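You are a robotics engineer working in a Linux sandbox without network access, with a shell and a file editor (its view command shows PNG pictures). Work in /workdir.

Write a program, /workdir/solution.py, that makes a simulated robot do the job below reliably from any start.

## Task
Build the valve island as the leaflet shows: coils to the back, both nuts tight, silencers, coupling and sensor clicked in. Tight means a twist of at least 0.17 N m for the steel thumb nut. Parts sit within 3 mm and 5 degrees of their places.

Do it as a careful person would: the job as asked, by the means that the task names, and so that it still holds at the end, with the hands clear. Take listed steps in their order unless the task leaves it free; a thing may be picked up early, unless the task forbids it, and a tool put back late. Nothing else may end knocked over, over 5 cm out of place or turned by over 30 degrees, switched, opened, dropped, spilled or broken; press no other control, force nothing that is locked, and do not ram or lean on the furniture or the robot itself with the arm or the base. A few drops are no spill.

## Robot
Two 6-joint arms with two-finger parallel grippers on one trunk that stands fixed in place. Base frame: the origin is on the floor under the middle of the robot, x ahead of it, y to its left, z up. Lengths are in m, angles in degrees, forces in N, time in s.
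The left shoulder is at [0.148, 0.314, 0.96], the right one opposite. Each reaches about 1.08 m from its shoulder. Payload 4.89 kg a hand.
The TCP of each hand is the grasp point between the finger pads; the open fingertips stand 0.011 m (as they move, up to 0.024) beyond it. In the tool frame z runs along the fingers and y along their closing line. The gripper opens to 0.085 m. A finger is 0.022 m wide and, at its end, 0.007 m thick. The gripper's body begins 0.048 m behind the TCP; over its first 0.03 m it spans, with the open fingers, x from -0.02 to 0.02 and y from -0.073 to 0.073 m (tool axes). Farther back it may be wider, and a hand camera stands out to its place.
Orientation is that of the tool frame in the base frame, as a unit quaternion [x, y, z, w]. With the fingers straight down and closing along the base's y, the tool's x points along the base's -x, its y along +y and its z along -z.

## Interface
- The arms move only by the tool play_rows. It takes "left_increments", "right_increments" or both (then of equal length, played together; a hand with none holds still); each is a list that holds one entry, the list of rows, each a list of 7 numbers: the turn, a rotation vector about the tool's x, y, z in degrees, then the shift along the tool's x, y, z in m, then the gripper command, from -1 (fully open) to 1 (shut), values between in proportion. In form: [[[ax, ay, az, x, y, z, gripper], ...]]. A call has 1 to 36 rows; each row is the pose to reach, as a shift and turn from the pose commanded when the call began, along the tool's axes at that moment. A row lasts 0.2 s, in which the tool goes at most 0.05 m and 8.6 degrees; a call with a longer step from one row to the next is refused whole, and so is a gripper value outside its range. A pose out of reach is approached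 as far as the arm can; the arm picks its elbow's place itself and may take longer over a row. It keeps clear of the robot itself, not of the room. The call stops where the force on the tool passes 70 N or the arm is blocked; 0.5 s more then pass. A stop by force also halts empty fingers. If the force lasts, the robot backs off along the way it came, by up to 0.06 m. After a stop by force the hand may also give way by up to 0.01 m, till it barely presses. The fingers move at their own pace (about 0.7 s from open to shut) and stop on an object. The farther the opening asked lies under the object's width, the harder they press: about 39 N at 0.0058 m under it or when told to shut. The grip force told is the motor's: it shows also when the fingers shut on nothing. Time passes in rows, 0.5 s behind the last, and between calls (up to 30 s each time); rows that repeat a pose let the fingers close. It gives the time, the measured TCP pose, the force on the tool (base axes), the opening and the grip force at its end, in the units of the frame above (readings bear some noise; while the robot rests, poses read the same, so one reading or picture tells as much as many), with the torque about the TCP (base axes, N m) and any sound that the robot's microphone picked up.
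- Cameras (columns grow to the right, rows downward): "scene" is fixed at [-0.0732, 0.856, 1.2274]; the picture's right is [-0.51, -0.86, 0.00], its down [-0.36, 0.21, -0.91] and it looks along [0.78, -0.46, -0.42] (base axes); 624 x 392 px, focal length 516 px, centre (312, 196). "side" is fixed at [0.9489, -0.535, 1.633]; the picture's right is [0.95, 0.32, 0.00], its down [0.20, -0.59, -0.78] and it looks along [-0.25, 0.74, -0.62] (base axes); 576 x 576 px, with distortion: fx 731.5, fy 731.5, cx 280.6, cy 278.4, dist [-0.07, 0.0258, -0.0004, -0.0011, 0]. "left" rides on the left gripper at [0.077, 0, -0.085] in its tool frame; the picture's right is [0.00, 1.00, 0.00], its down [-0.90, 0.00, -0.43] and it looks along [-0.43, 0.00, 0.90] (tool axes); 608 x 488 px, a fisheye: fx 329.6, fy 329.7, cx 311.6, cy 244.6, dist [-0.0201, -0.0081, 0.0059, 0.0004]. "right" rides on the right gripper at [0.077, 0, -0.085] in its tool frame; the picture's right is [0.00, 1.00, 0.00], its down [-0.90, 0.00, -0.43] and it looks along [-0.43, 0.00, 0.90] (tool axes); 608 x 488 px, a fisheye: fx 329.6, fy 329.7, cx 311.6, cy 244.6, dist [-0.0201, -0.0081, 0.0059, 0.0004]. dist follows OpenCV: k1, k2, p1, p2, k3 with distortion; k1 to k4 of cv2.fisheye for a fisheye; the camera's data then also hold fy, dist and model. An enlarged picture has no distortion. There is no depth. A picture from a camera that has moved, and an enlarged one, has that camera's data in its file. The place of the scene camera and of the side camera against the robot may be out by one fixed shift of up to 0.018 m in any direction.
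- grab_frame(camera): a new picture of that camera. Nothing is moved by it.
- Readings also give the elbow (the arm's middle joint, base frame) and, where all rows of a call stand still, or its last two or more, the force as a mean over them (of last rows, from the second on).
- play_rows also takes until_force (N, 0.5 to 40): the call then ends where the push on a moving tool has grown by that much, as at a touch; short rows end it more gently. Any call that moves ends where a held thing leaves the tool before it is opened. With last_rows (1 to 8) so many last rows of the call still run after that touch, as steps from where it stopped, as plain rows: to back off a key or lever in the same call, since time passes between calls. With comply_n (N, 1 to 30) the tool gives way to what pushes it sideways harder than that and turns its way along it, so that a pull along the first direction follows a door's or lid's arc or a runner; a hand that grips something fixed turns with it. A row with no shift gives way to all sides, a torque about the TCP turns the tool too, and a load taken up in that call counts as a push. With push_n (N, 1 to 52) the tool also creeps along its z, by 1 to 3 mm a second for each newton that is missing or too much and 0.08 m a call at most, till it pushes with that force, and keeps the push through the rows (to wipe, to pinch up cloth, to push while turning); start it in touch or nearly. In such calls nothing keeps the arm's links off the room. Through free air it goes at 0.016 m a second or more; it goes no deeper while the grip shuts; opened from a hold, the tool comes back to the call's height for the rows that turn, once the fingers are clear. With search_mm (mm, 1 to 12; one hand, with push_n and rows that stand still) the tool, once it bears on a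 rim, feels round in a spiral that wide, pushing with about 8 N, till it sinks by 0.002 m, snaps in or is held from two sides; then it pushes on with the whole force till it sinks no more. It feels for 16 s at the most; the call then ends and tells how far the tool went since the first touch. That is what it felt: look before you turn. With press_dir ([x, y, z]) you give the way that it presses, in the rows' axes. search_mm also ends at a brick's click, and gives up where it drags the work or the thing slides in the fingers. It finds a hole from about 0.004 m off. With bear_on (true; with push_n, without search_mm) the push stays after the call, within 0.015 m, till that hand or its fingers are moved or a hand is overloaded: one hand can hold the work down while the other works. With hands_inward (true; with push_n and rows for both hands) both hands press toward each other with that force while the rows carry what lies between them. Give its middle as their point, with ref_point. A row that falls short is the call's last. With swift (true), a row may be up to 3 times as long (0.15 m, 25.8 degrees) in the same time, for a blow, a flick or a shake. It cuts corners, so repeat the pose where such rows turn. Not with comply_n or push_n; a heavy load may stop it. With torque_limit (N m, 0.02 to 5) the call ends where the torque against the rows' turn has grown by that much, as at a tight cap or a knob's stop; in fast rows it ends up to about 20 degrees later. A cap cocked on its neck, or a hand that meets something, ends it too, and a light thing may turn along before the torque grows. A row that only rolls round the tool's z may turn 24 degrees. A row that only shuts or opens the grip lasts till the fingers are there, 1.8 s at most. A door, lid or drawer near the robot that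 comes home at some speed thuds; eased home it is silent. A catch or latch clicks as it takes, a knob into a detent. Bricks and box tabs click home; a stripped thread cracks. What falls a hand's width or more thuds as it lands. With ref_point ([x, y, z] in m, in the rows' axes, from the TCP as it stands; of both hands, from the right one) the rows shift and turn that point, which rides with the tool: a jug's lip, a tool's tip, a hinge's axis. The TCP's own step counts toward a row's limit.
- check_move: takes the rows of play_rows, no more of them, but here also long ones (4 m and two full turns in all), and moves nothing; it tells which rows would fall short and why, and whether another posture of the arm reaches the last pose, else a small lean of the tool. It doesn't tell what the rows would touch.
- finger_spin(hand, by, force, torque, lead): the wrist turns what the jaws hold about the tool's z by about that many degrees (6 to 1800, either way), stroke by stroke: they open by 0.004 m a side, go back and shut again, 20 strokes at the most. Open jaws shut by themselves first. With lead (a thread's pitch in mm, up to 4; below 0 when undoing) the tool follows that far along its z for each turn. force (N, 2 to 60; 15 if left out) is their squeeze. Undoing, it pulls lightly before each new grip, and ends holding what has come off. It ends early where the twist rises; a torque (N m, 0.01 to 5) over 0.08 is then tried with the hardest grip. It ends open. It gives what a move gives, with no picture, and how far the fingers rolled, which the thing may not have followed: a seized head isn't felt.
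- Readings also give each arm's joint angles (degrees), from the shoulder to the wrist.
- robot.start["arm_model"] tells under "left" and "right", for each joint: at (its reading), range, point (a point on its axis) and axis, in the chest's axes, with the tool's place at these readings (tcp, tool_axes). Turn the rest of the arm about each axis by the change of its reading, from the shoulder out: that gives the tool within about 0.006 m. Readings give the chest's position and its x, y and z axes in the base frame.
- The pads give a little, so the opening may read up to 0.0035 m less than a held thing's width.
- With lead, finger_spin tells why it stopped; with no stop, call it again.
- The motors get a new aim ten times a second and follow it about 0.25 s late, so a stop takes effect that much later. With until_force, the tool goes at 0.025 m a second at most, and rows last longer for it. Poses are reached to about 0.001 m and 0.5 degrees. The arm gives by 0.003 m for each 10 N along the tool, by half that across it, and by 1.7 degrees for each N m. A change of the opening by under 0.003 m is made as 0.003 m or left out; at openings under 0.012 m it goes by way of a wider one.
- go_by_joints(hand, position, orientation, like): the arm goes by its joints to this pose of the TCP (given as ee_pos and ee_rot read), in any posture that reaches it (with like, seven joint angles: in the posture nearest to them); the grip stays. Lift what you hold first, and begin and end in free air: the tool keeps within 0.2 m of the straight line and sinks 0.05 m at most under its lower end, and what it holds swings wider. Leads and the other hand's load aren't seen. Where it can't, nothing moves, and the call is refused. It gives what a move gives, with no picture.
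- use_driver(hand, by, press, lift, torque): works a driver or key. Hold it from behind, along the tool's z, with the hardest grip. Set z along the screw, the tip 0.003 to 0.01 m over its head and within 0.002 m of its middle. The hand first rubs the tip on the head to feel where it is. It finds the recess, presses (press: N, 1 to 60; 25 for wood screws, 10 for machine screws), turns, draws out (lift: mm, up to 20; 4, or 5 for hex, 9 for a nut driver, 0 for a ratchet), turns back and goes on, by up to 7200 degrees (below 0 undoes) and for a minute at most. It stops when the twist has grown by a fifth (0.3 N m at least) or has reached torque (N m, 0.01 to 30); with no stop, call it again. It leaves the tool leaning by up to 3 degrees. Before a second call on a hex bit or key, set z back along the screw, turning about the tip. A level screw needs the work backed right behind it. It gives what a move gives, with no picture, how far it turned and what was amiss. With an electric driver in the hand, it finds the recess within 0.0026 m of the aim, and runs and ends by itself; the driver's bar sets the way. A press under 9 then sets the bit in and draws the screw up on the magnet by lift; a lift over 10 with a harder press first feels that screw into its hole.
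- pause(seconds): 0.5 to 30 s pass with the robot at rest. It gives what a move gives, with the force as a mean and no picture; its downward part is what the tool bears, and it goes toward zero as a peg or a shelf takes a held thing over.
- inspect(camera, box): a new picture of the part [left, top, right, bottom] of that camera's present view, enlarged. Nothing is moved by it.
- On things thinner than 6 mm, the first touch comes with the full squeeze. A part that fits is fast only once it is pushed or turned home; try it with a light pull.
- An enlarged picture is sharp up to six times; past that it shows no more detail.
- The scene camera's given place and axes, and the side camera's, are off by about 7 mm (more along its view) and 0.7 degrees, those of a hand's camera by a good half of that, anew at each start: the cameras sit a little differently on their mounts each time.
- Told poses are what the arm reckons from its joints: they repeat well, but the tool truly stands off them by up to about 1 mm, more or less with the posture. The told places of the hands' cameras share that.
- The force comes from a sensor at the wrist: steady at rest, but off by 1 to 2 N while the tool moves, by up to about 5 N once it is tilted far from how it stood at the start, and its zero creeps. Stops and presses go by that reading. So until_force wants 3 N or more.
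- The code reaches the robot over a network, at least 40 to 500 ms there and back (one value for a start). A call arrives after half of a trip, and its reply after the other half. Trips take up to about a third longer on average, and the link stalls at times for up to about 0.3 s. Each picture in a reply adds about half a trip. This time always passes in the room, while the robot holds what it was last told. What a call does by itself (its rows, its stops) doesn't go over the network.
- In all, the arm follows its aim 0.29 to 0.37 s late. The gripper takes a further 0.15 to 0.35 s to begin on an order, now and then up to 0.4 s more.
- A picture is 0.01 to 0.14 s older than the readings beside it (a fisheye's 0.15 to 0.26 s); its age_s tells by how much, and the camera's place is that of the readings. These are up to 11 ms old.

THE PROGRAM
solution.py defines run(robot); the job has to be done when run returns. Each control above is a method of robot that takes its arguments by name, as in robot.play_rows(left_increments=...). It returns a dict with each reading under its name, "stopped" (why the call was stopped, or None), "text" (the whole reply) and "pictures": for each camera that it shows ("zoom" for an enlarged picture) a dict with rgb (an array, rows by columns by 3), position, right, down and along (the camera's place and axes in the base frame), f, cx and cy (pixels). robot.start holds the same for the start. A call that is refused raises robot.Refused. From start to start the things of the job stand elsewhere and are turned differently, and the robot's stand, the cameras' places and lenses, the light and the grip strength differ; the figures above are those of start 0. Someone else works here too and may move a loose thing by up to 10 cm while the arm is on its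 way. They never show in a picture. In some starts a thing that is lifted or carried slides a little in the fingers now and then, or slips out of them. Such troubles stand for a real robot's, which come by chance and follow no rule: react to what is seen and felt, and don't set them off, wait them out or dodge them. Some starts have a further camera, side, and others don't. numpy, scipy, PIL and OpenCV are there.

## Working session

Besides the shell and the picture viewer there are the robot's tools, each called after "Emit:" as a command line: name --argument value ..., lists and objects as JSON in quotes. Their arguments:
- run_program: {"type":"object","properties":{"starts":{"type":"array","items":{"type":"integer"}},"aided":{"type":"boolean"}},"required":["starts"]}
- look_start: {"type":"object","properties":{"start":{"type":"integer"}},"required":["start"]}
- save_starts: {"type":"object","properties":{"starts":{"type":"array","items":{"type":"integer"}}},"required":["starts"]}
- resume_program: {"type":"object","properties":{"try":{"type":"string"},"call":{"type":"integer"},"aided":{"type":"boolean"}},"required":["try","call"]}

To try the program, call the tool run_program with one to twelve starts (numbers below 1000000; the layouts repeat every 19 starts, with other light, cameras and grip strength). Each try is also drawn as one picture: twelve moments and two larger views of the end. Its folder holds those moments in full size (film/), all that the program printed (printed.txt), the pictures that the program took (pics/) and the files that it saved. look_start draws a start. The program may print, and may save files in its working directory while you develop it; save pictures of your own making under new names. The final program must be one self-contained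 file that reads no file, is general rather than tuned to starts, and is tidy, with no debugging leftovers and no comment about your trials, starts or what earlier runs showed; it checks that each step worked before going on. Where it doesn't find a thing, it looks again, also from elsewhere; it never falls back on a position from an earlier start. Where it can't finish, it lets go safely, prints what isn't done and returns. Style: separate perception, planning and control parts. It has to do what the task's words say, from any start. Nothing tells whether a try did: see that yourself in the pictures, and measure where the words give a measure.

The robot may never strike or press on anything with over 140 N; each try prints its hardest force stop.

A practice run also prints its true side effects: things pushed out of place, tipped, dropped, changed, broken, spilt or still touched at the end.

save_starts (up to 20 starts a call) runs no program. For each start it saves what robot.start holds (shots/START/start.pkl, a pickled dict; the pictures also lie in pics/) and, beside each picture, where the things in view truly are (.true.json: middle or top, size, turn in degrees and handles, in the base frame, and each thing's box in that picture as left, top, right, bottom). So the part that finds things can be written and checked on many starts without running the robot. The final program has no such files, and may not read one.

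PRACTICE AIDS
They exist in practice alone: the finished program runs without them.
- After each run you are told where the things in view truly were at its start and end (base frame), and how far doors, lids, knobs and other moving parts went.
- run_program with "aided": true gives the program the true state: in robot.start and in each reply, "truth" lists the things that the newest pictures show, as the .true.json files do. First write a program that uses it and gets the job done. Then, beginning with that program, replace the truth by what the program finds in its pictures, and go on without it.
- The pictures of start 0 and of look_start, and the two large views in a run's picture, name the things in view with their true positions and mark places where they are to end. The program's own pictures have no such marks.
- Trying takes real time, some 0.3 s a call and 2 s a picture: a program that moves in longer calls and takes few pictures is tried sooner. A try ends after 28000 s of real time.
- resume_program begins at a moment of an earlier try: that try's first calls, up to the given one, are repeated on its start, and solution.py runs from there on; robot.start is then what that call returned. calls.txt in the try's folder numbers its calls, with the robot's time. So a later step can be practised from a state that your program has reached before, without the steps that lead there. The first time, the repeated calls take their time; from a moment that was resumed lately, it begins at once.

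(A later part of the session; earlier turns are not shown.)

View /workdir/tmp/a.png

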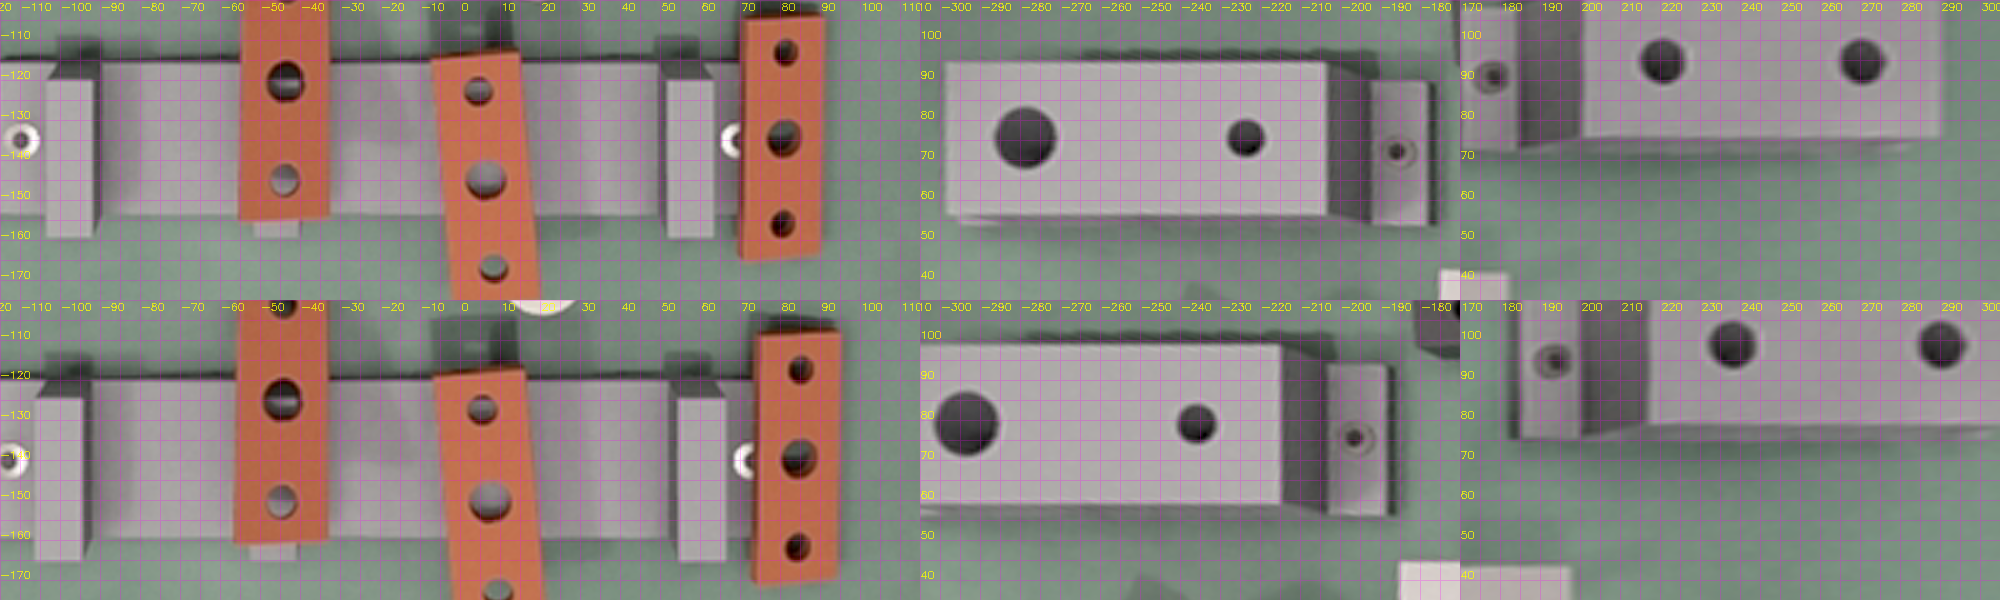

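View /workdir/tmp/b.png

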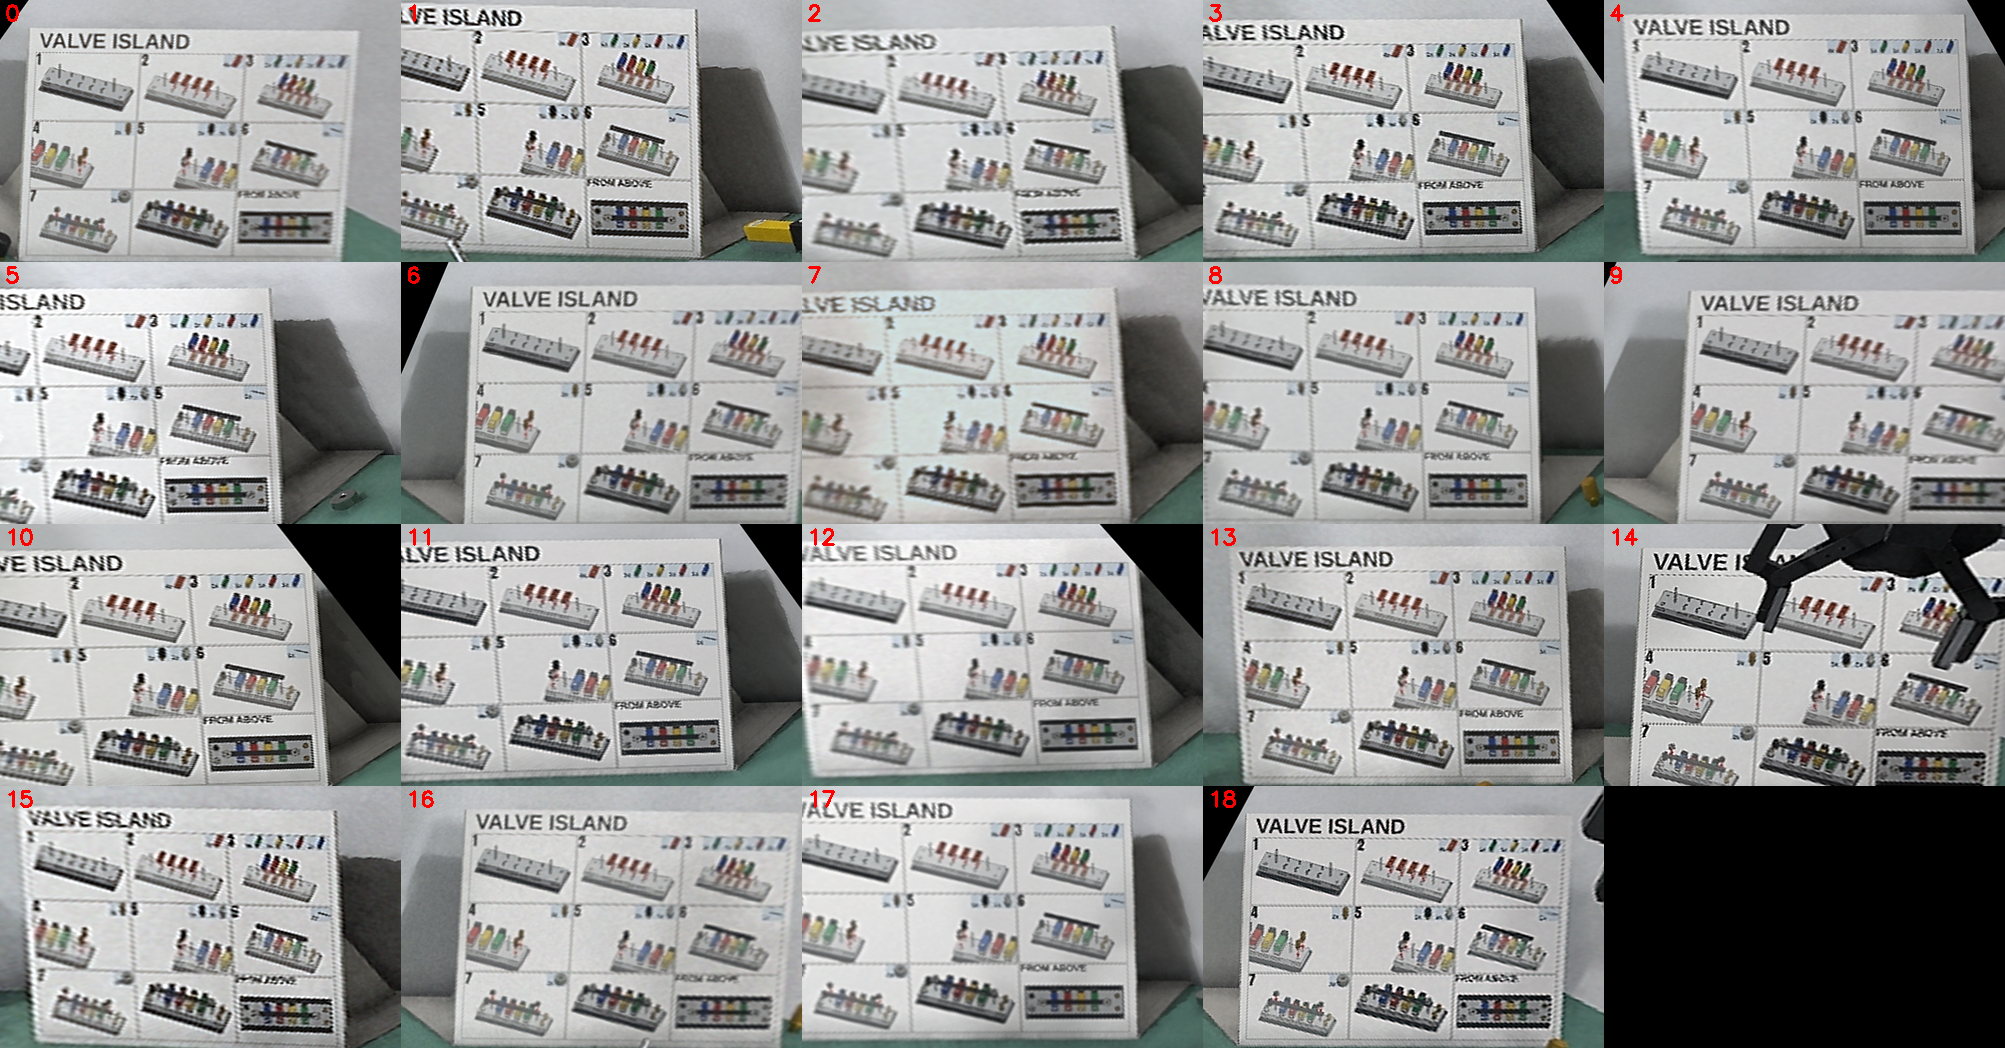

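```bash
mkdir -p /workdir/src && cd /workdir && cat > src/a_common.py <<'E'
"""Builds the valve island of the leaflet with the left arm.

The file has five parts: shapes (what the kit and the hand look like), perception (fits the shapes
to pictures), planning (reach, clearance, grasps), control (moves the arm) and the job itself.
Poses are 4 x 4 matrices in the base frame; lengths are in metres unless marked as MM.
"""
from dataclasses import dataclass, field
from functools import cached_property, lru_cache

import cv2
import numpy as np
from scipy import ndimage
from scipy.optimize import least_squares
from scipy.spatial.transform import Rotation

MM = 0.001
DEG = np.pi / 180
UP = np.array([0.0, 0.0, 1.0])


class Trouble(Exception):
    """A step did not work out."""


def unit(v):
    v = np.asarray(v, float)
    return v / np.maximum(np.linalg.norm(v, axis=-1, keepdims=True), 1e-12)


def frame(position=(0, 0, 0), rotation=None):
    pose = np.eye(4)
    pose[:3, 3] = position
    if rotation is not None:
        pose[:3, :3] = rotation
    return pose


def at_mm(x=0.0, y=0.0, z=0.0):
    return frame(np.array([x, y, z]) * MM)


def turn(axis, degrees):
    vector = np.eye(3)["xyz".index(axis)] * degrees * DEG
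    return frame(rotation=cv2.Rodrigues(vector)[0])


def twist(six):
    return frame(six[:3], cv2.Rodrigues(np.asarray(six[3:6], float))[0])


def inverse(pose):
    return frame(-pose[:3, :3].T @ pose[:3, 3], pose[:3, :3].T)


def carry(pose, points):
    return np.asarray(points, float) @ pose[:3, :3].T + pose[:3, 3]


def shifted(pose, by):
    return frame(by) @ pose


def rotvec(pose):
    return Rotation.from_matrix(pose[:3, :3]).as_rotvec()


def gap(a, b):
    """Distance and angle (degrees) between two poses."""
    step = inverse(a) @ b
    return np.linalg.norm(step[:3, 3]), np.linalg.norm(rotvec(step)) / DEG


def blend(a, b, share):
    step = inverse(a) @ b
    return a @ twist(np.r_[step[:3, 3], rotvec(step)] * share)


def angle_between(a, b):
    return np.arccos(np.clip(unit(a) @ unit(b), -1, 1)) / DEG
E
cat > src/b_shapes.py <<'E'
# ======================================================================================
# Shapes
# ======================================================================================

class Solid:
    """A convex prism or cone along z, given in MM. Colours are names known to View.likeness."""

    def __init__(self, outline, z0, z1, top=None, side=None, taper=1.0, smooth=False, holes=(), drawn=True):
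        outline = np.asarray(outline, float) * MM
        middle = outline.mean(0)
        self.low = np.c_[outline, np.full(len(outline), z0 * MM)]
        self.high = np.c_[middle + (outline - middle) * taper, np.full(len(outline), z1 * MM)]
        self.top, self.side, self.smooth, self.drawn = top, side, smooth, drawn
        self.holes = np.reshape(holes, (-1, 3)) * MM
        self.normals = unit(np.cross(np.roll(self.low, -1, 0) - self.low, self.high - self.low))
        self.planes = np.vstack([np.c_[self.normals, -np.sum(self.normals * self.low, 1)],
                                 [0, 0, 1, -z1 * MM], [0, 0, -1, z0 * MM]])
        self.corners = np.vstack([self.low, self.high])
        self.centre = (self.corners.max(0) + self.corners.min(0)) / 2
        self.half = np.ptp(self.corners, axis=0) / 2

    def distance(self, points):
        """Signed distance of the points from the solid's bounding box or cylinder."""
        d = np.abs(points - self.centre)
        if len(self.low) > 4:
            d = np.stack([np.hypot(d[..., 0], d[..., 1]) - self.half[:2].max(), d[..., 2] - self.half[2]], -1)
        else:
            d = d - self.half
        return np.linalg.norm(np.maximum(d, 0), axis=-1) + np.minimum(d.max(-1), 0)

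    def edge_samples(self, step):
        """Rows of: point, tangent, the normals of both faces, whether the edge is sharp, length."""
        rows = []

        def line(a, b, one, other, sharp):
            length = np.linalg.norm(b - a)
            count = max(1, round(length / step))
            for share in (np.arange(count) + 0.5) / count:
                rows.append(np.r_[a + (b - a) * share, (b - a) / length, one, other, sharp, length / count])

        for i, normal in enumerate(self.normals):
            line(self.low[i], self.high[i], normal, self.normals[i - 1], not self.smooth)
            for ring, face in ((self.low, -UP), (self.high, UP)):
                line(ring[i], ring[(i + 1) % len(ring)], normal, face, True)
        for x, y, radius in self.holes:
            for ring, face in ((self.low, -UP), (self.high, UP)):
                rim = np.c_[circle(radius, 16) + [x, y], np.full(16, ring[0, 2])]
                for i in range(16):
                    rows.append(np.r_[rim[i], unit(rim[(i + 1) % 16] - rim[i - 1]), face, face, 1, step])
        return rows

    def face_samples(self, step):
        """Tuples of: point, normal, area, colour."""
        rows = []
        for i, normal in enumerate(self.normals):
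            j = (i + 1) % len(self.low)
            width, height = np.linalg.norm(self.low[j] - self.low[i]), 2 * self.half[2]
            across, along = max(1, round(width / step)), max(1, round(height / step))
            for a in (np.arange(across) + 0.5) / across:
                foot, head = self.low[i] * (1 - a) + self.low[j] * a, self.high[i] * (1 - a) + self.high[j] * a
                for b in (np.arange(along) + 0.5) / along:
                    rows.append((foot * (1 - b) + head * b, normal, width * height / across / along, self.side))
        counts = np.maximum(2, np.round(2 * self.half[:2] / step)).astype(int)
        xs, ys = (c + h * ((2 * np.arange(n) + 1) / n - 1) for c, h, n in zip(self.centre, self.half, counts))
        for ring, face in ((self.low, -UP), (self.high, UP)):
            for point in (np.array([x, y, ring[0, 2]]) for x in xs for y in ys):
                inside = (self.planes[:-2] @ np.r_[point, 1] < -0.5 * MM).all()
                if inside and all(np.hypot(*(point[:2] - hole[:2])) > hole[2] + MM for hole in self.holes):
                    rows.append((point, face, 4 * self.half[0] * self.half[1] / counts.prod(), self.top))
        return rows


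def circle(radius, corners):
    angles = np.arange(corners) * 2 * np.pi / corners
    return radius * np.c_[np.cos(angles), np.sin(angles)]


def box(x0, x1, y0, y1, z0, z1, top=None, side=None, **more):
    return Solid([(x0, y0), (x1, y0), (x1, y1), (x0, y1)], z0, z1, top, side, **more)


def rod(radius, z0, z1, top=None, side=None, at=(0, 0), corners=24, **more):
    return Solid(circle(radius, corners) + at, z0, z1, top, side, smooth=corners > 12, **more)


class Shape:
    """A rigid thing made of solids."""

    def __init__(self, solids, step=2 * MM):
        self.solids, self.step = solids, step
        self.corners = np.vstack([s.corners for s in solids])
        self.centre = (self.corners.max(0) + self.corners.min(0)) / 2
        self.radius = np.linalg.norm(self.corners - self.centre, axis=1).max()

    @cached_property
    def _edges(self):
        return np.array([row for s in self.solids if s.drawn for row in s.edge_samples(self.step)])

    @cached_property
    def _faces(self):
        return [np.array(column) for column in zip(*(r for s in self.solids for r in s.face_samples(2 * self.step)))]

    @cached_property
    def skin(self):
        """Points all over the surface."""
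        return np.vstack([self._faces[0], self.corners])

    def distance(self, points):
        return np.min([s.distance(points) for s in self.solids], axis=0)

    def hides(self, points, eye):
        """Which of the points the shape covers as seen from the eye (all in the shape's frame)."""
        hidden = np.zeros(len(points), bool)
        for solid in self.solids:
            outside = points @ solid.planes[:, :3].T + solid.planes[:, 3] + 0.1 * MM
            slope = (eye - points) @ solid.planes[:, :3].T
            crossing = -outside / np.where(np.abs(slope) < 1e-12, 1e-12, slope)
            enter = np.where(slope <= -1e-12, crossing, 0).max(1)
            leave = np.where(slope > -1e-12, crossing, 1).min(1)
            hidden |= np.maximum(enter, 0) < np.minimum(leave, 1)
        return hidden

    def edges(self, eye):
        """Points, tangents and lengths of the edge pieces that show from the eye."""
        e = self._edges
        one, other = (np.sum(e[:, k:k + 3] * (eye - e[:, :3]), 1) > 0 for k in (6, 9))
        e = e[(one != other) | (one & other & (e[:, 12] > 0))]
        e = e[~self.hides(e[:, :3], eye)]
        return e[:, :3], e[:, 3:6], e[:, 13]

    def faces(self, eye):
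        """Points, seen areas and colours of the coloured face pieces that show from the eye."""
        points, normals, areas, colours = self._faces
        facing = np.sum(normals * unit(eye - points), 1)
        keep = np.flatnonzero((facing > 0.15) & colours.astype(bool))
        keep = keep[~self.hides(points[keep], eye)]
        return points[keep], (areas * facing)[keep], colours[keep]


# The manifold's frame: the middle of its top face, x from the air inlet to the exhaust, y to the back.
STATIONS = (-67.5, -22.5, 22.5, 67.5)
STUDS = (-108, 108)
PORTS = {"sensor": (-142.5, 22, 4.5), "coupling": (-142.5, -22, 7.5),
         "back silencer": (142.5, 22, 5.5), "front silencer": (142.5, -22, 5.5)}
BENCH = -34
STEM = 11
STUD_TOP = 64
PIN_TOP = 14

MANIFOLD = Shape(
    [box(-161.5, 161.5, -40, 40, -14, 0, "steel", holes=[(x, 0, 4.3) for x in STATIONS] + list(PORTS.values())),
     box(-161.5, 161.5, -40, 40, -26, -14, drawn=False),
     box(-164, 164, -57.5, 57.5, BENCH, -26, "black", drawn=False)]
    + [rod(3, 0, STUD_TOP, at=(x, 0), corners=14, drawn=False) for x in STUDS]
    + [rod(3, 0, PIN_TOP, at=(x, y), corners=14, drawn=False) for x in STATIONS for y in (-22, 22)], step=5 * MM)

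# The gasket rack and the two empty holders are screwed to the bench round the manifold.
FIXTURES = Shape(
    [box(-118, 79, -160, -120, BENCH, BENCH + 3)]
    + [box(x - 6, x + 6, -160, -120, BENCH, BENCH + 14) for x in (-97.5, -45.5, 6.5, 58.5)]
    + [box(-298, -203, 55, 93, BENCH, BENCH + 17), box(-313, -188, 55, 93, BENCH, BENCH + 3),
       box(200, 290, 74, 112, BENCH, BENCH + 17), box(185, 305, 74, 112, BENCH, BENCH + 3)], step=4 * MM)

GASKET = Shape([box(-11, 11, -31, 31, 0, 4, "orange", "orange", holes=[(0, -22, 3.6), (0, 0, 5), (0, 22, 3.6)])])
BAR = Shape([box(-122, 122, -9, 9, 0, 10, "black", "black", holes=[(x, 0, 3.8) for x in STUDS])], step=3 * MM)
NUT = Shape([rod(12.5, 2, 16, "steel", corners=12, holes=[(0, 0, 3.5)]), rod(10.5, 0, 2, drawn=False)], step=1.5 * MM)


def valve_shape(colour):
    return Shape([box(-10.9, 10.9, -30.9, 30.9, 0, 14), box(-10.6, 10.6, -30.6, 30.6, 14, 33.8, colour, colour),
                  box(-9.7, 9.7, 31, 49.5, 5.3, 39.7, "black", "black"), rod(2.6, 39.7, 41, at=(0, 40.3), corners=14)])


def silencer_shape(hexagon):
    return Shape([rod(5, 0, STEM), rod(9, STEM, 15, corners=6, drawn=hexagon), rod(8, 15, 39, None, "brass"),
                  rod(8, 39, 42, "brass", "brass", taper=0.75)], step=1.5 * MM)


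def sensor_shape(hexagon):
    return Shape([rod(4, 0, STEM, None, "brass"), rod(11, STEM, 16, None, "brass", corners=6, drawn=hexagon),
                  rod(10.5, 16, 41, None, "black"), rod(10.5, 41, 44, "black", "black", taper=0.81)], step=1.5 * MM)


def coupling_shape(hexagon):
    return Shape([rod(7, 0, STEM), rod(11.5, STEM, 18, corners=6, drawn=hexagon),
                  rod(9.5, 18, 38, "white", "white", holes=[(0, 0, 5)])], step=1.5 * MM)


def fingertip(opening):
    """How far the fingertips stand beyond the TCP: the fingers swing forward as they close."""
    return np.sqrt(0.05715 ** 2 - (opening / 2 - 0.0049) ** 2) - 0.0331


@lru_cache(maxsize=None)
def hand_shape(opening_mm):
    """The gripper and its camera in the tool frame."""
    tip, w = fingertip(opening_mm * MM) / MM, opening_mm / 2
    solids = [box(-16, 16, -42, 42, -103, -49), rod(38, -160, -103), box(-56, -36, -15, 15, -123, -84),
              box(37, 100, -15, 15, -128, -84)]
    for s in (-1, 1):
        for half_width, y0, y1, z0, z1 in ((11, w, w + 7, tip - 38, tip), (7, w + 7, w + 13.5, tip - 42, tip - 6),
                                           (15, w + 1, w + 15, tip - 52, tip - 38),
                                           (14, w + 13, w + 32, tip - 60, tip - 43),
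                                           (20, 6, w + 12, -84, tip - 52),
                                           (14, w + 20, max(w + 33, 45 + w / 2), tip - 75, tip - 58),
                                           (14, 30, 64 + w / 4, -96, tip - 75)):
            solids.append(box(-half_width, half_width, *sorted((s * y0, s * y1)), z0, z1))
    return Shape(solids)
E
cat > dev/lib.py <<'E'
import glob,pickle,sys,time,json
for _f in sorted(glob.glob('/workdir/src/*.py')): exec(compile(open(_f).read(),_f,'exec'))
np.set_printoptions(precision=2,suppress=True,linewidth=200)
E
python3 -c "
exec(open('dev/lib.py').read())
print([round(fingertip(w)*1000,1) for w in (0.085,0.0644,0.0423,0.0344,0.0252,0.0123,0)])
t=time.time();print(len(MANIFOLD._edges),len(hand_shape(30).skin),time.time()-t)"
```

```text
[np.float64(9.9), np.float64(17.1), np.float64(21.7), np.float64(22.7), np.float64(23.5), np.float64(24.0), np.float64(23.8)]
592 7186 0.05292344093322754
```

```bash
cd /workdir && sed -i 's/(opening \/ 2 - 0.0049) \*\* 2) - 0.0331/(opening \/ 2 - 0.0055) ** 2) - 0.0329/' src/b_shapes.py && cat > src/c_view.py <<'E'
# ======================================================================================
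# Perception: pictures, and shapes fitted to them
# ======================================================================================

class Camera:
    """Where a camera sits on its carrier, and its colour balance; both are refined during the job."""

    def __init__(self, mount):
        self.mount = mount
        self.gains = np.ones(3)


def told_camera_pose(picture):
    axes = np.column_stack([picture["right"], picture["down"], picture["along"]])
    return frame(picture["position"], Rotation.from_matrix(axes).as_matrix())


def sample(image, uv):
    """The image's values at pixel places of any shape; zero outside."""
    flat = uv.reshape(-1, 2).astype(np.float32)
    grid = np.pad(flat, ((0, -len(flat) % 1024 + 1024), (0, 0))).reshape(-1, 1024, 2)
    values = cv2.remap(image, grid, None, cv2.INTER_LINEAR, borderMode=cv2.BORDER_CONSTANT)
    return values.reshape(-1, *image.shape[2:])[:len(flat)].reshape(*uv.shape[:-1], *image.shape[2:])


def ramp(x, zero, one):
    return np.clip((x - zero) / (one - zero), 0, 1)


class View:
    """One picture, taken by a camera whose carrier (the tool, or the room) had the given pose."""

    def __init__(self, picture, camera, carrier, opening=None):
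        self.picture, self.camera, self.carrier, self.opening = picture, camera, carrier, opening
        self.rgb = np.asarray(picture["rgb"])
        self.f = picture["f"]
        self._maps = {}

    @property
    def pose(self):
        return self.carrier @ self.camera.mount

    @property
    def eye(self):
        return self.pose[:3, 3]

    def pixels(self, local):
        """Pixel places of points given in the camera's frame."""
        flat = local[..., :2] / np.maximum(local[..., 2:], 1e-4)
        if self.picture.get("model") == "fisheye":
            radius = np.maximum(np.linalg.norm(flat, axis=-1, keepdims=True), 1e-9)
            theta = np.arctan(radius)
            flat = flat / radius * theta * (1 + sum(k * theta ** (2 * i + 2) for i, k in enumerate(self.picture["dist"])))
        return flat * self.f + [self.picture["cx"], self.picture["cy"]]

    def project(self, points):
        return self.pixels(carry(inverse(self.pose), points))

    def scale(self, point):
        """Pixels to the metre at that point."""
        return self.f / np.linalg.norm(point - self.eye)

    def silhouette(self, shape, pose):
        mask = np.zeros(self.rgb.shape[:2], np.uint8)
        to_camera = inverse(self.pose) @ pose
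        for solid in shape.solids:
            local = carry(to_camera, solid.corners)
            if local[:, 2].min() > 0.01:
                cv2.fillConvexPoly(mask, cv2.convexHull(self.pixels(local).round().astype(np.int32)), 1)
        return mask

    @cached_property
    def inside(self):
        mask = np.zeros(self.rgb.shape[:2], np.float32)
        mask[4:-4, 4:-4] = ndimage.maximum_filter(self.rgb.max(2), 5)[4:-4, 4:-4] > 0
        return ndimage.minimum_filter(mask, 5)

    @cached_property
    def clear(self):
        """One where the picture shows the room and not the hand itself."""
        if self.opening is None:
            return self.inside
        hand = self.silhouette(hand_shape(round(self.opening / MM)), self.carrier)
        return self.inside * (1 - ndimage.maximum_filter(hand, 1 + 2 * round(self.f * 0.02)))

    @cached_property
    def tones(self):
        return cv2.GaussianBlur(np.log(self.rgb.astype(np.float32) + 25), (0, 0), 0.9)

    @cached_property
    def colour(self):
        """Balanced red, green and blue."""
        return cv2.GaussianBlur(self.rgb.astype(np.float32), (0, 0), 1.0) * self.camera.gains.astype(np.float32)

    def directions(self, level):
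        """Edge directions (as doubled angles, of length one on a clear edge) of the picture shrunk by 2 ** level."""
        if level not in self._maps:
            small = self.tones
            for _ in range(level):
                small = cv2.pyrDown(small)
            small = cv2.GaussianBlur(small, (0, 0), 0.6)
            gx, gy = (cv2.Sobel(small, cv2.CV_32F, *order) / 2.6 for order in ((1, 0), (0, 1)))
            xx, yy, xy = (gx * gx).sum(2), (gy * gy).sum(2), (gx * gy).sum(2)
            self._maps[level] = np.dstack([xx - yy, 2 * xy]) / (xx + yy + 0.2 ** 2)[..., None]
        return self._maps[level]

    def likeness(self, name):
        """How much each pixel looks like the named colour, from zero to one."""
        if name not in self._maps:
            self._maps[name] = COLOURS[name](*self.chroma).astype(np.float32)
        return self._maps[name]

    @cached_property
    def chroma(self):
        """Logarithms of red over green and of blue over green, and of the brightness against the bench's."""
        r, g, b = np.moveaxis(np.log(self.colour + 8), 2, 0)
        return r - g, b - g, np.log(self.colour.max(2) + 8) - np.log(108)

    def edge_offsets(self, uv, normals, reach):
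        """How far along each normal the nearest clear edge lies (pixels), and how clear it is."""
        steps = np.arange(-reach - 1, reach + 2)
        along = normals[:, ::-1] * [1, -1]
        profile = sum(sample(self.tones, (uv + k * along)[:, None] + steps[:, None] * normals[:, None])
                      for k in (-1.5, 0, 1.5)) / 3
        slope = np.linalg.norm(profile[:, 2:] - profile[:, :-2], axis=2)
        peaks = (slope[:, 1:-1] >= slope[:, 2:]) & (slope[:, 1:-1] > slope[:, :-2])
        merit = peaks * slope[:, 1:-1] / (slope[:, 1:-1] + 0.25) * np.exp(-(steps[2:-2] / reach) ** 2)
        best, rows = merit.argmax(1), np.arange(len(uv))
        before, peak, after = (slope[rows, best + k] for k in range(3))
        between = 0.5 * (before - after) / np.minimum(before - 2 * peak + after, -1e-6)
        clearness = ramp(peak, 0.03, 0.12) * (merit.max(1) > 0)
        return steps[2:-2][best] + np.clip(between, -0.5, 0.5), clearness


COLOURS = {}


def outline(view, shape, pose):
    """The shape's edges as the view should show them: points in the shape's frame, pixels, normals, lengths."""
    points, tangents, lengths = shape.edges(carry(inverse(pose), view.eye))
    uv = view.project(carry(pose, points))
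    along = (view.project(carry(pose, points + tangents * 1e-4)) - uv) / 1e-4
    return points, uv, unit(along)[:, ::-1] * [1, -1], lengths * np.linalg.norm(along, axis=1)


@dataclass
class EdgeMatch:
    """Points of a shape and the picture edges that were found for them."""
    view: View
    points: np.ndarray
    normals: np.ndarray
    found: np.ndarray
    weights: np.ndarray
    expected: float

    def misses(self, pose):
        return np.sum((self.view.project(carry(pose, self.points)) - self.found) * self.normals, 1)


def match_edges(view, shape, pose, reach, covers=(), held=False):
    """Looks for the shape's edges within reach (metres) of where they should be, but not behind the covers."""
    points, uv, normals, lengths = outline(view, shape, pose)
    keep = sample(view.inside if held else view.clear, uv) > 0.99
    for cover, cover_pose in covers:
        back = inverse(cover_pose)
        keep &= ~cover.hides(carry(back @ pose, points), carry(back, view.eye))
    scale = view.scale(carry(pose, shape.centre))
    offsets, clearness = view.edge_offsets(uv[keep], normals[keep], max(3, round(reach * scale)))
    shares = np.minimum(lengths[keep] / scale / shape.step, 1)
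    return EdgeMatch(view, points[keep], normals[keep], uv[keep] + offsets[:, None] * normals[keep],
                     clearness * shares, shares.sum())


@dataclass
class Fit:
    pose: np.ndarray
    support: float      # the share of the expected edges that the pictures show there
    edges: float        # how many edge pieces were in view


def refine(shape, pose, views, spread, reaches=(3 * MM, 2 * MM, MM, 0.5 * MM), prior=None, axes=None, **options):
    """Moves the shape onto the pictures' edges.

    spread tells how far it may leave the prior pose: along the three axes (MM) and about them (degrees).
    """
    prior = pose if prior is None else prior
    pivot = frame(carry(prior, shape.centre), None if axes is None else axes[:3, :3])
    relative = inverse(pivot) @ prior
    sigma = np.asarray(spread, float) * ([MM] * 3 + [DEG] * 3)
    start = inverse(pivot) @ pose @ inverse(relative)
    state = np.r_[start[:3, 3], rotvec(start)]

    def posed(six):
        return pivot @ twist(six) @ relative

    for reach in np.repeat(reaches, 2):
        matches = [match_edges(view, shape, posed(state), reach, **options) for view in views]
        scales = np.concatenate([np.full(len(m.points), m.view.scale(pivot[:3, 3])) for m in matches])
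        weights = np.concatenate([m.weights for m in matches])

        def misses(six):
            return np.concatenate([m.misses(posed(six)) for m in matches])

        miss = misses(state)
        slopes = np.stack([(misses(state + step) - miss) / 1e-5 for step in np.eye(6) * 1e-5], 1)
        noise = np.hypot(0.7, 0.2 * MM * scales)
        change = np.zeros(6)
        for width in (1.0, 0.6, 0.4, 0.3):
            w = weights / noise ** 2 / (1 + ((miss + slopes @ change) / np.maximum(width * reach * scales, 0.8)) ** 2) ** 2
            change = np.linalg.solve(slopes.T * w @ slopes / 4 + np.diag(sigma ** -2),
                                     -slopes.T * w @ miss / 4 - state / sigma ** 2)
        state = state + change
    close = np.abs(miss + slopes @ change) < np.maximum(1.0, 0.45 * MM * scales)
    expected = sum(m.expected for m in matches)
    return Fit(posed(state), (weights * close).sum() / max(expected, 1), expected)


def scores(view, shape, pose, shifts, blur, held=False):
    """For each shift of the shape: how well edges and colours agree with the picture, and how much is in view."""
    to_camera = inverse(view.pose)
    moved = np.asarray(shifts) @ to_camera[:3, :3].T
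    shown = view.inside if held else view.clear
    points, _, normals, lengths = outline(view, shape, pose)
    uv = view.pixels(carry(to_camera @ pose, points) + moved[:, None])
    level = int(np.clip(np.round(np.log2(blur * view.scale(carry(pose, shape.centre)) / 1.3)), 0, 4))
    doubled = np.c_[normals[:, 0] ** 2 - normals[:, 1] ** 2, 2 * normals[:, 0] * normals[:, 1]]
    weights = sample(shown, uv) * lengths
    agreement = np.sum(sample(view.directions(level), uv / 2 ** level) * doubled, 2)
    edge = (weights * agreement).sum(1) / np.maximum(weights.sum(1), 1e-6)
    seen = weights.sum(1) / max(lengths.sum(), 1e-6)
    points, areas, names = shape.faces(carry(inverse(pose), view.eye))
    uv = view.pixels(carry(to_camera @ pose, points) + moved[:, None])
    weights = sample(shown, uv) * areas
    colour = sum((sample(view.likeness(name), uv[:, names == name]) * weights[:, names == name]).sum(1)
                 for name in set(names)) / np.maximum(weights.sum(1), 1e-12)
    return edge, colour, seen
E
cat >> dev/lib.py <<'E'
def draw(view,items,im=None,k=1):
    im=cv2.resize(view.rgb[...,::-1],None,fx=k,fy=k,interpolation=cv2.INTER_CUBIC) if im is None else im
    im=im.copy()
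    for it in items:
        shape,pose=it[:2]; col=it[2] if len(it)>2 else (255,0,255)
        _,uv,n,_=outline(view,shape,pose)
        for u in uv:
            if np.abs(u).max()<5000: cv2.circle(im,tuple(np.round(((u+.5)*k-.5)*8).astype(int)),7,col,-1,cv2.LINE_AA,3)
    return im
def tile(ims,cols,path,size=None):
    if size: ims=[cv2.resize(i,None,fx=size/max(i.shape[:2]),fy=size/max(i.shape[:2]),interpolation=cv2.INTER_AREA) for i in ims]
    H=max(i.shape[0] for i in ims);W=max(i.shape[1] for i in ims)
    ims=[cv2.copyMakeBorder(i,0,H-i.shape[0],0,W-i.shape[1],0) for i in ims]
    while len(ims)%cols: ims.append(ims[0]*0)
    cv2.imwrite(path,np.vstack([np.hstack(ims[i:i+cols]) for i in range(0,len(ims),cols)]))
def desc(T):
    return f"{T[:3,3]*1000} yaw {np.degrees(np.arctan2(T[1,0],T[0,0])):.2f} tilt {angle_between(T[:3,2],UP):.2f}"
E
cat > dev/t1.py <<'E'
exec(open('dev/lib.py').read())
L=pickle.load(open('runs/004_start0/log.pkl','rb'))
RC=Rotation.from_matrix([Rotation.from_quat(e['st']['left_ee_rot']).as_matrix().T@told_camera_pose(e['pic'])[:3,:3] for e in L]).mean().as_matrix()
C0=frame([0.077,0,-0.085],RC); x=np.load('tmp/cal1.npy')
cam=Camera(C0@twist(x[:6]))
V=[View(e['pic'],cam,frame(e['st']['left_ee_pos'],told_camera_pose(e['pic'])[:3,:3]@RC.T),0.085) for e in L]
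M=frame(x[6:9])@turn('z',-45)
for it in range(2):
    ms=[match_edges(v,MANIFOLD,M,2*MM) for v in V[:9]]; m0=cam.mount.copy(); M0=M.copy()
    def res(p):
        cam.mount=m0@twist(p[:6])
        for v in V[:9]: v.f=v.picture['f']*(1+p[12]*(it==0))
        return np.concatenate([m.misses(M0@twist(p[6:12]))*m.weights for m in ms]+[p[12:]*.1])
    s=least_squares(res,np.zeros(13),loss='cauchy',f_scale=0.4,x_scale=1e-3); res(s.x); M=M0@twist(s.x[6:12])
    print(s.x*1000,np.median(abs(s.fun)),desc(M), (inverse(C0)@cam.mount)[:3,3]*1000)
for v in V[:9]:
    f=refine(MANIFOLD,M,[v],[20]*3+[5]*3); print(desc(f.pose),f.support)
ims=[draw(V[1],[(MANIFOLD,M),(FIXTURES,M)]),draw(V[6],[(MANIFOLD,M),(FIXTURES,M)]),draw(V[3],[(MANIFOLD,M),(FIXTURES,M),(hand_shape(85),V[3].carrier,(0,255,255))])]
for i,sh,T in ((9,valve_shape('red'),frame([0.436,0.638,0.72])@turn('z',-144)@at_mm(0,-9.5)),(12,sensor_shape(1),frame([0.613,0.799,.72])@turn('z',-134+30)),(15,coupling_shape(1),frame([0.638,0.438,.72])@turn('z',138+30)),(18,silencer_shape(1),frame([0.643,0.276,.72])@turn('z',118+30)),(21,NUT,frame([0.832,0.184,.72])@turn('z',-105)),(24,GASKET,frame([0.491,0.506,.72])@turn('z',-45))):
    t=time.time();f=refine(sh,T,V[i:i+3],[10]*3+[10]*3); print(i,desc(f.pose),f.support,f.edges,time.time()-t)
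    for v in V[i:i+3]:
        g=refine(sh,f.pose,[v],[10,10,.1,.1,.1,10]); print('    ',desc(g.pose),g.support)
    ims.append(draw(V[i+2],[(sh,f.pose)]))
tile(ims,3,'tmp/a.png')
E
python3 dev/t1.py
```

```text
[-0.11 -0.06  0.02 -0.39  0.49  2.27 -0.03 -0.01 -0.37 -2.31  1.2  -2.    0.47] 0.19719755172552833 [684.47 508.28 753.67] yaw -45.11 tilt 0.15 [-1.25 -0.85 13.47]
[-0.03  0.03  0.15  0.11  0.12  0.03 -0.   -0.   -0.05  0.66  0.07  0.03  0.  ] 0.19147407738580716 [684.47 508.28 753.62] yaw -45.11 tilt 0.12 [-1.28 -0.82 13.62]
[684.28 508.37 753.46] yaw -45.10 tilt 0.03 1.0
[684.32 508.21 753.83] yaw -45.09 tilt 0.67 0.8422120954965907
[684.32 507.99 753.83] yaw -45.10 tilt 0.12 0.85109165005054
[684.58 508.21 754.1 ] yaw -45.12 tilt 0.76 0.7920151186463869
[684.57 508.26 753.62] yaw -45.14 tilt 0.20 0.9551583504536462
[684.53 508.1  753.73] yaw -45.08 tilt 0.16 1.0
[684.35 508.49 753.92] yaw -45.13 tilt 0.25 0.8079333187797355
[684.47 508.32 753.6 ] yaw -45.15 tilt 0.14 0.9882256148042622
[684.4  508.25 753.56] yaw -45.08 tilt 0.12 1.0
9 [430.34 646.61 720.16] yaw -144.32 tilt 0.23 0.8995736150643638 812.5181739838104 0.13701868057250977
     [430.26 646.71 720.15] yaw -144.27 tilt 0.22 0.9414771628145915
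     [430.28 646.42 720.16] yaw -145.07 tilt 0.23 0.9279074658953262
     [430.4  646.57 720.14] yaw -144.65 tilt 0.24 0.8341640593468933
12 [612.62 800.34 720.25] yaw -104.30 tilt 1.06 0.7983192679972348 450.2857500769386 0.1426844596862793
     [612.56 800.3  720.25] yaw -102.35 tilt 1.06 0.9756816892738324
     [612.72 800.67 720.25] yaw -103.45 tilt 1.05 0.6980613609305896
     [612.71 800.3  720.24] yaw -104.50 tilt 1.06 0.7844507078738375
15 [638.16 439.62 720.62] yaw 167.55 tilt 1.25 0.7879172191249857 390.8106636004901 0.13516569137573242
     [638.14 439.68 720.62] yaw 167.35 tilt 1.26 0.9895253513950643
     [637.89 439.29 720.62] yaw 167.18 tilt 1.26 0.6618102837171554
     [638.17 439.55 720.62] yaw 170.31 tilt 1.24 0.7004008808822728
18 [643.51 277.21 720.16] yaw 150.57 tilt 0.59 0.8093140671264717 383.48870738400996 0.15448713302612305
     [643.54 277.26 720.16] yaw 149.59 tilt 0.58 1.0
     [643.34 277.12 720.15] yaw 147.71 tilt 0.60 0.7443875378241536
     [643.64 277.09 720.16] yaw 149.61 tilt 0.59 0.7736997398347748
21 [832.44 184.82 720.14] yaw -105.42 tilt 0.22 0.762241986273012 327.68099813272926 0.12399959564208984
     [832.32 184.86 720.13] yaw -105.37 tilt 0.22 0.998278233051467
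     [832.44 184.78 720.13] yaw -105.39 tilt 0.21 0.7562660159184064
     [833.02 184.9  720.13] yaw -105.45 tilt 0.22 0.6571635773523832
24 [491.1  507.31 720.03] yaw -45.68 tilt 0.67 0.947364377602994 398.1930320620312 0.1416172981262207
     [490.97 507.28 720.02] yaw -45.55 tilt 0.67 1.0
     [490.68 506.92 720.03] yaw -45.64 tilt 0.67 0.963258078066378
     [491.21 507.36 720.02] yaw -45.77 tilt 0.67 0.98774360716192
```

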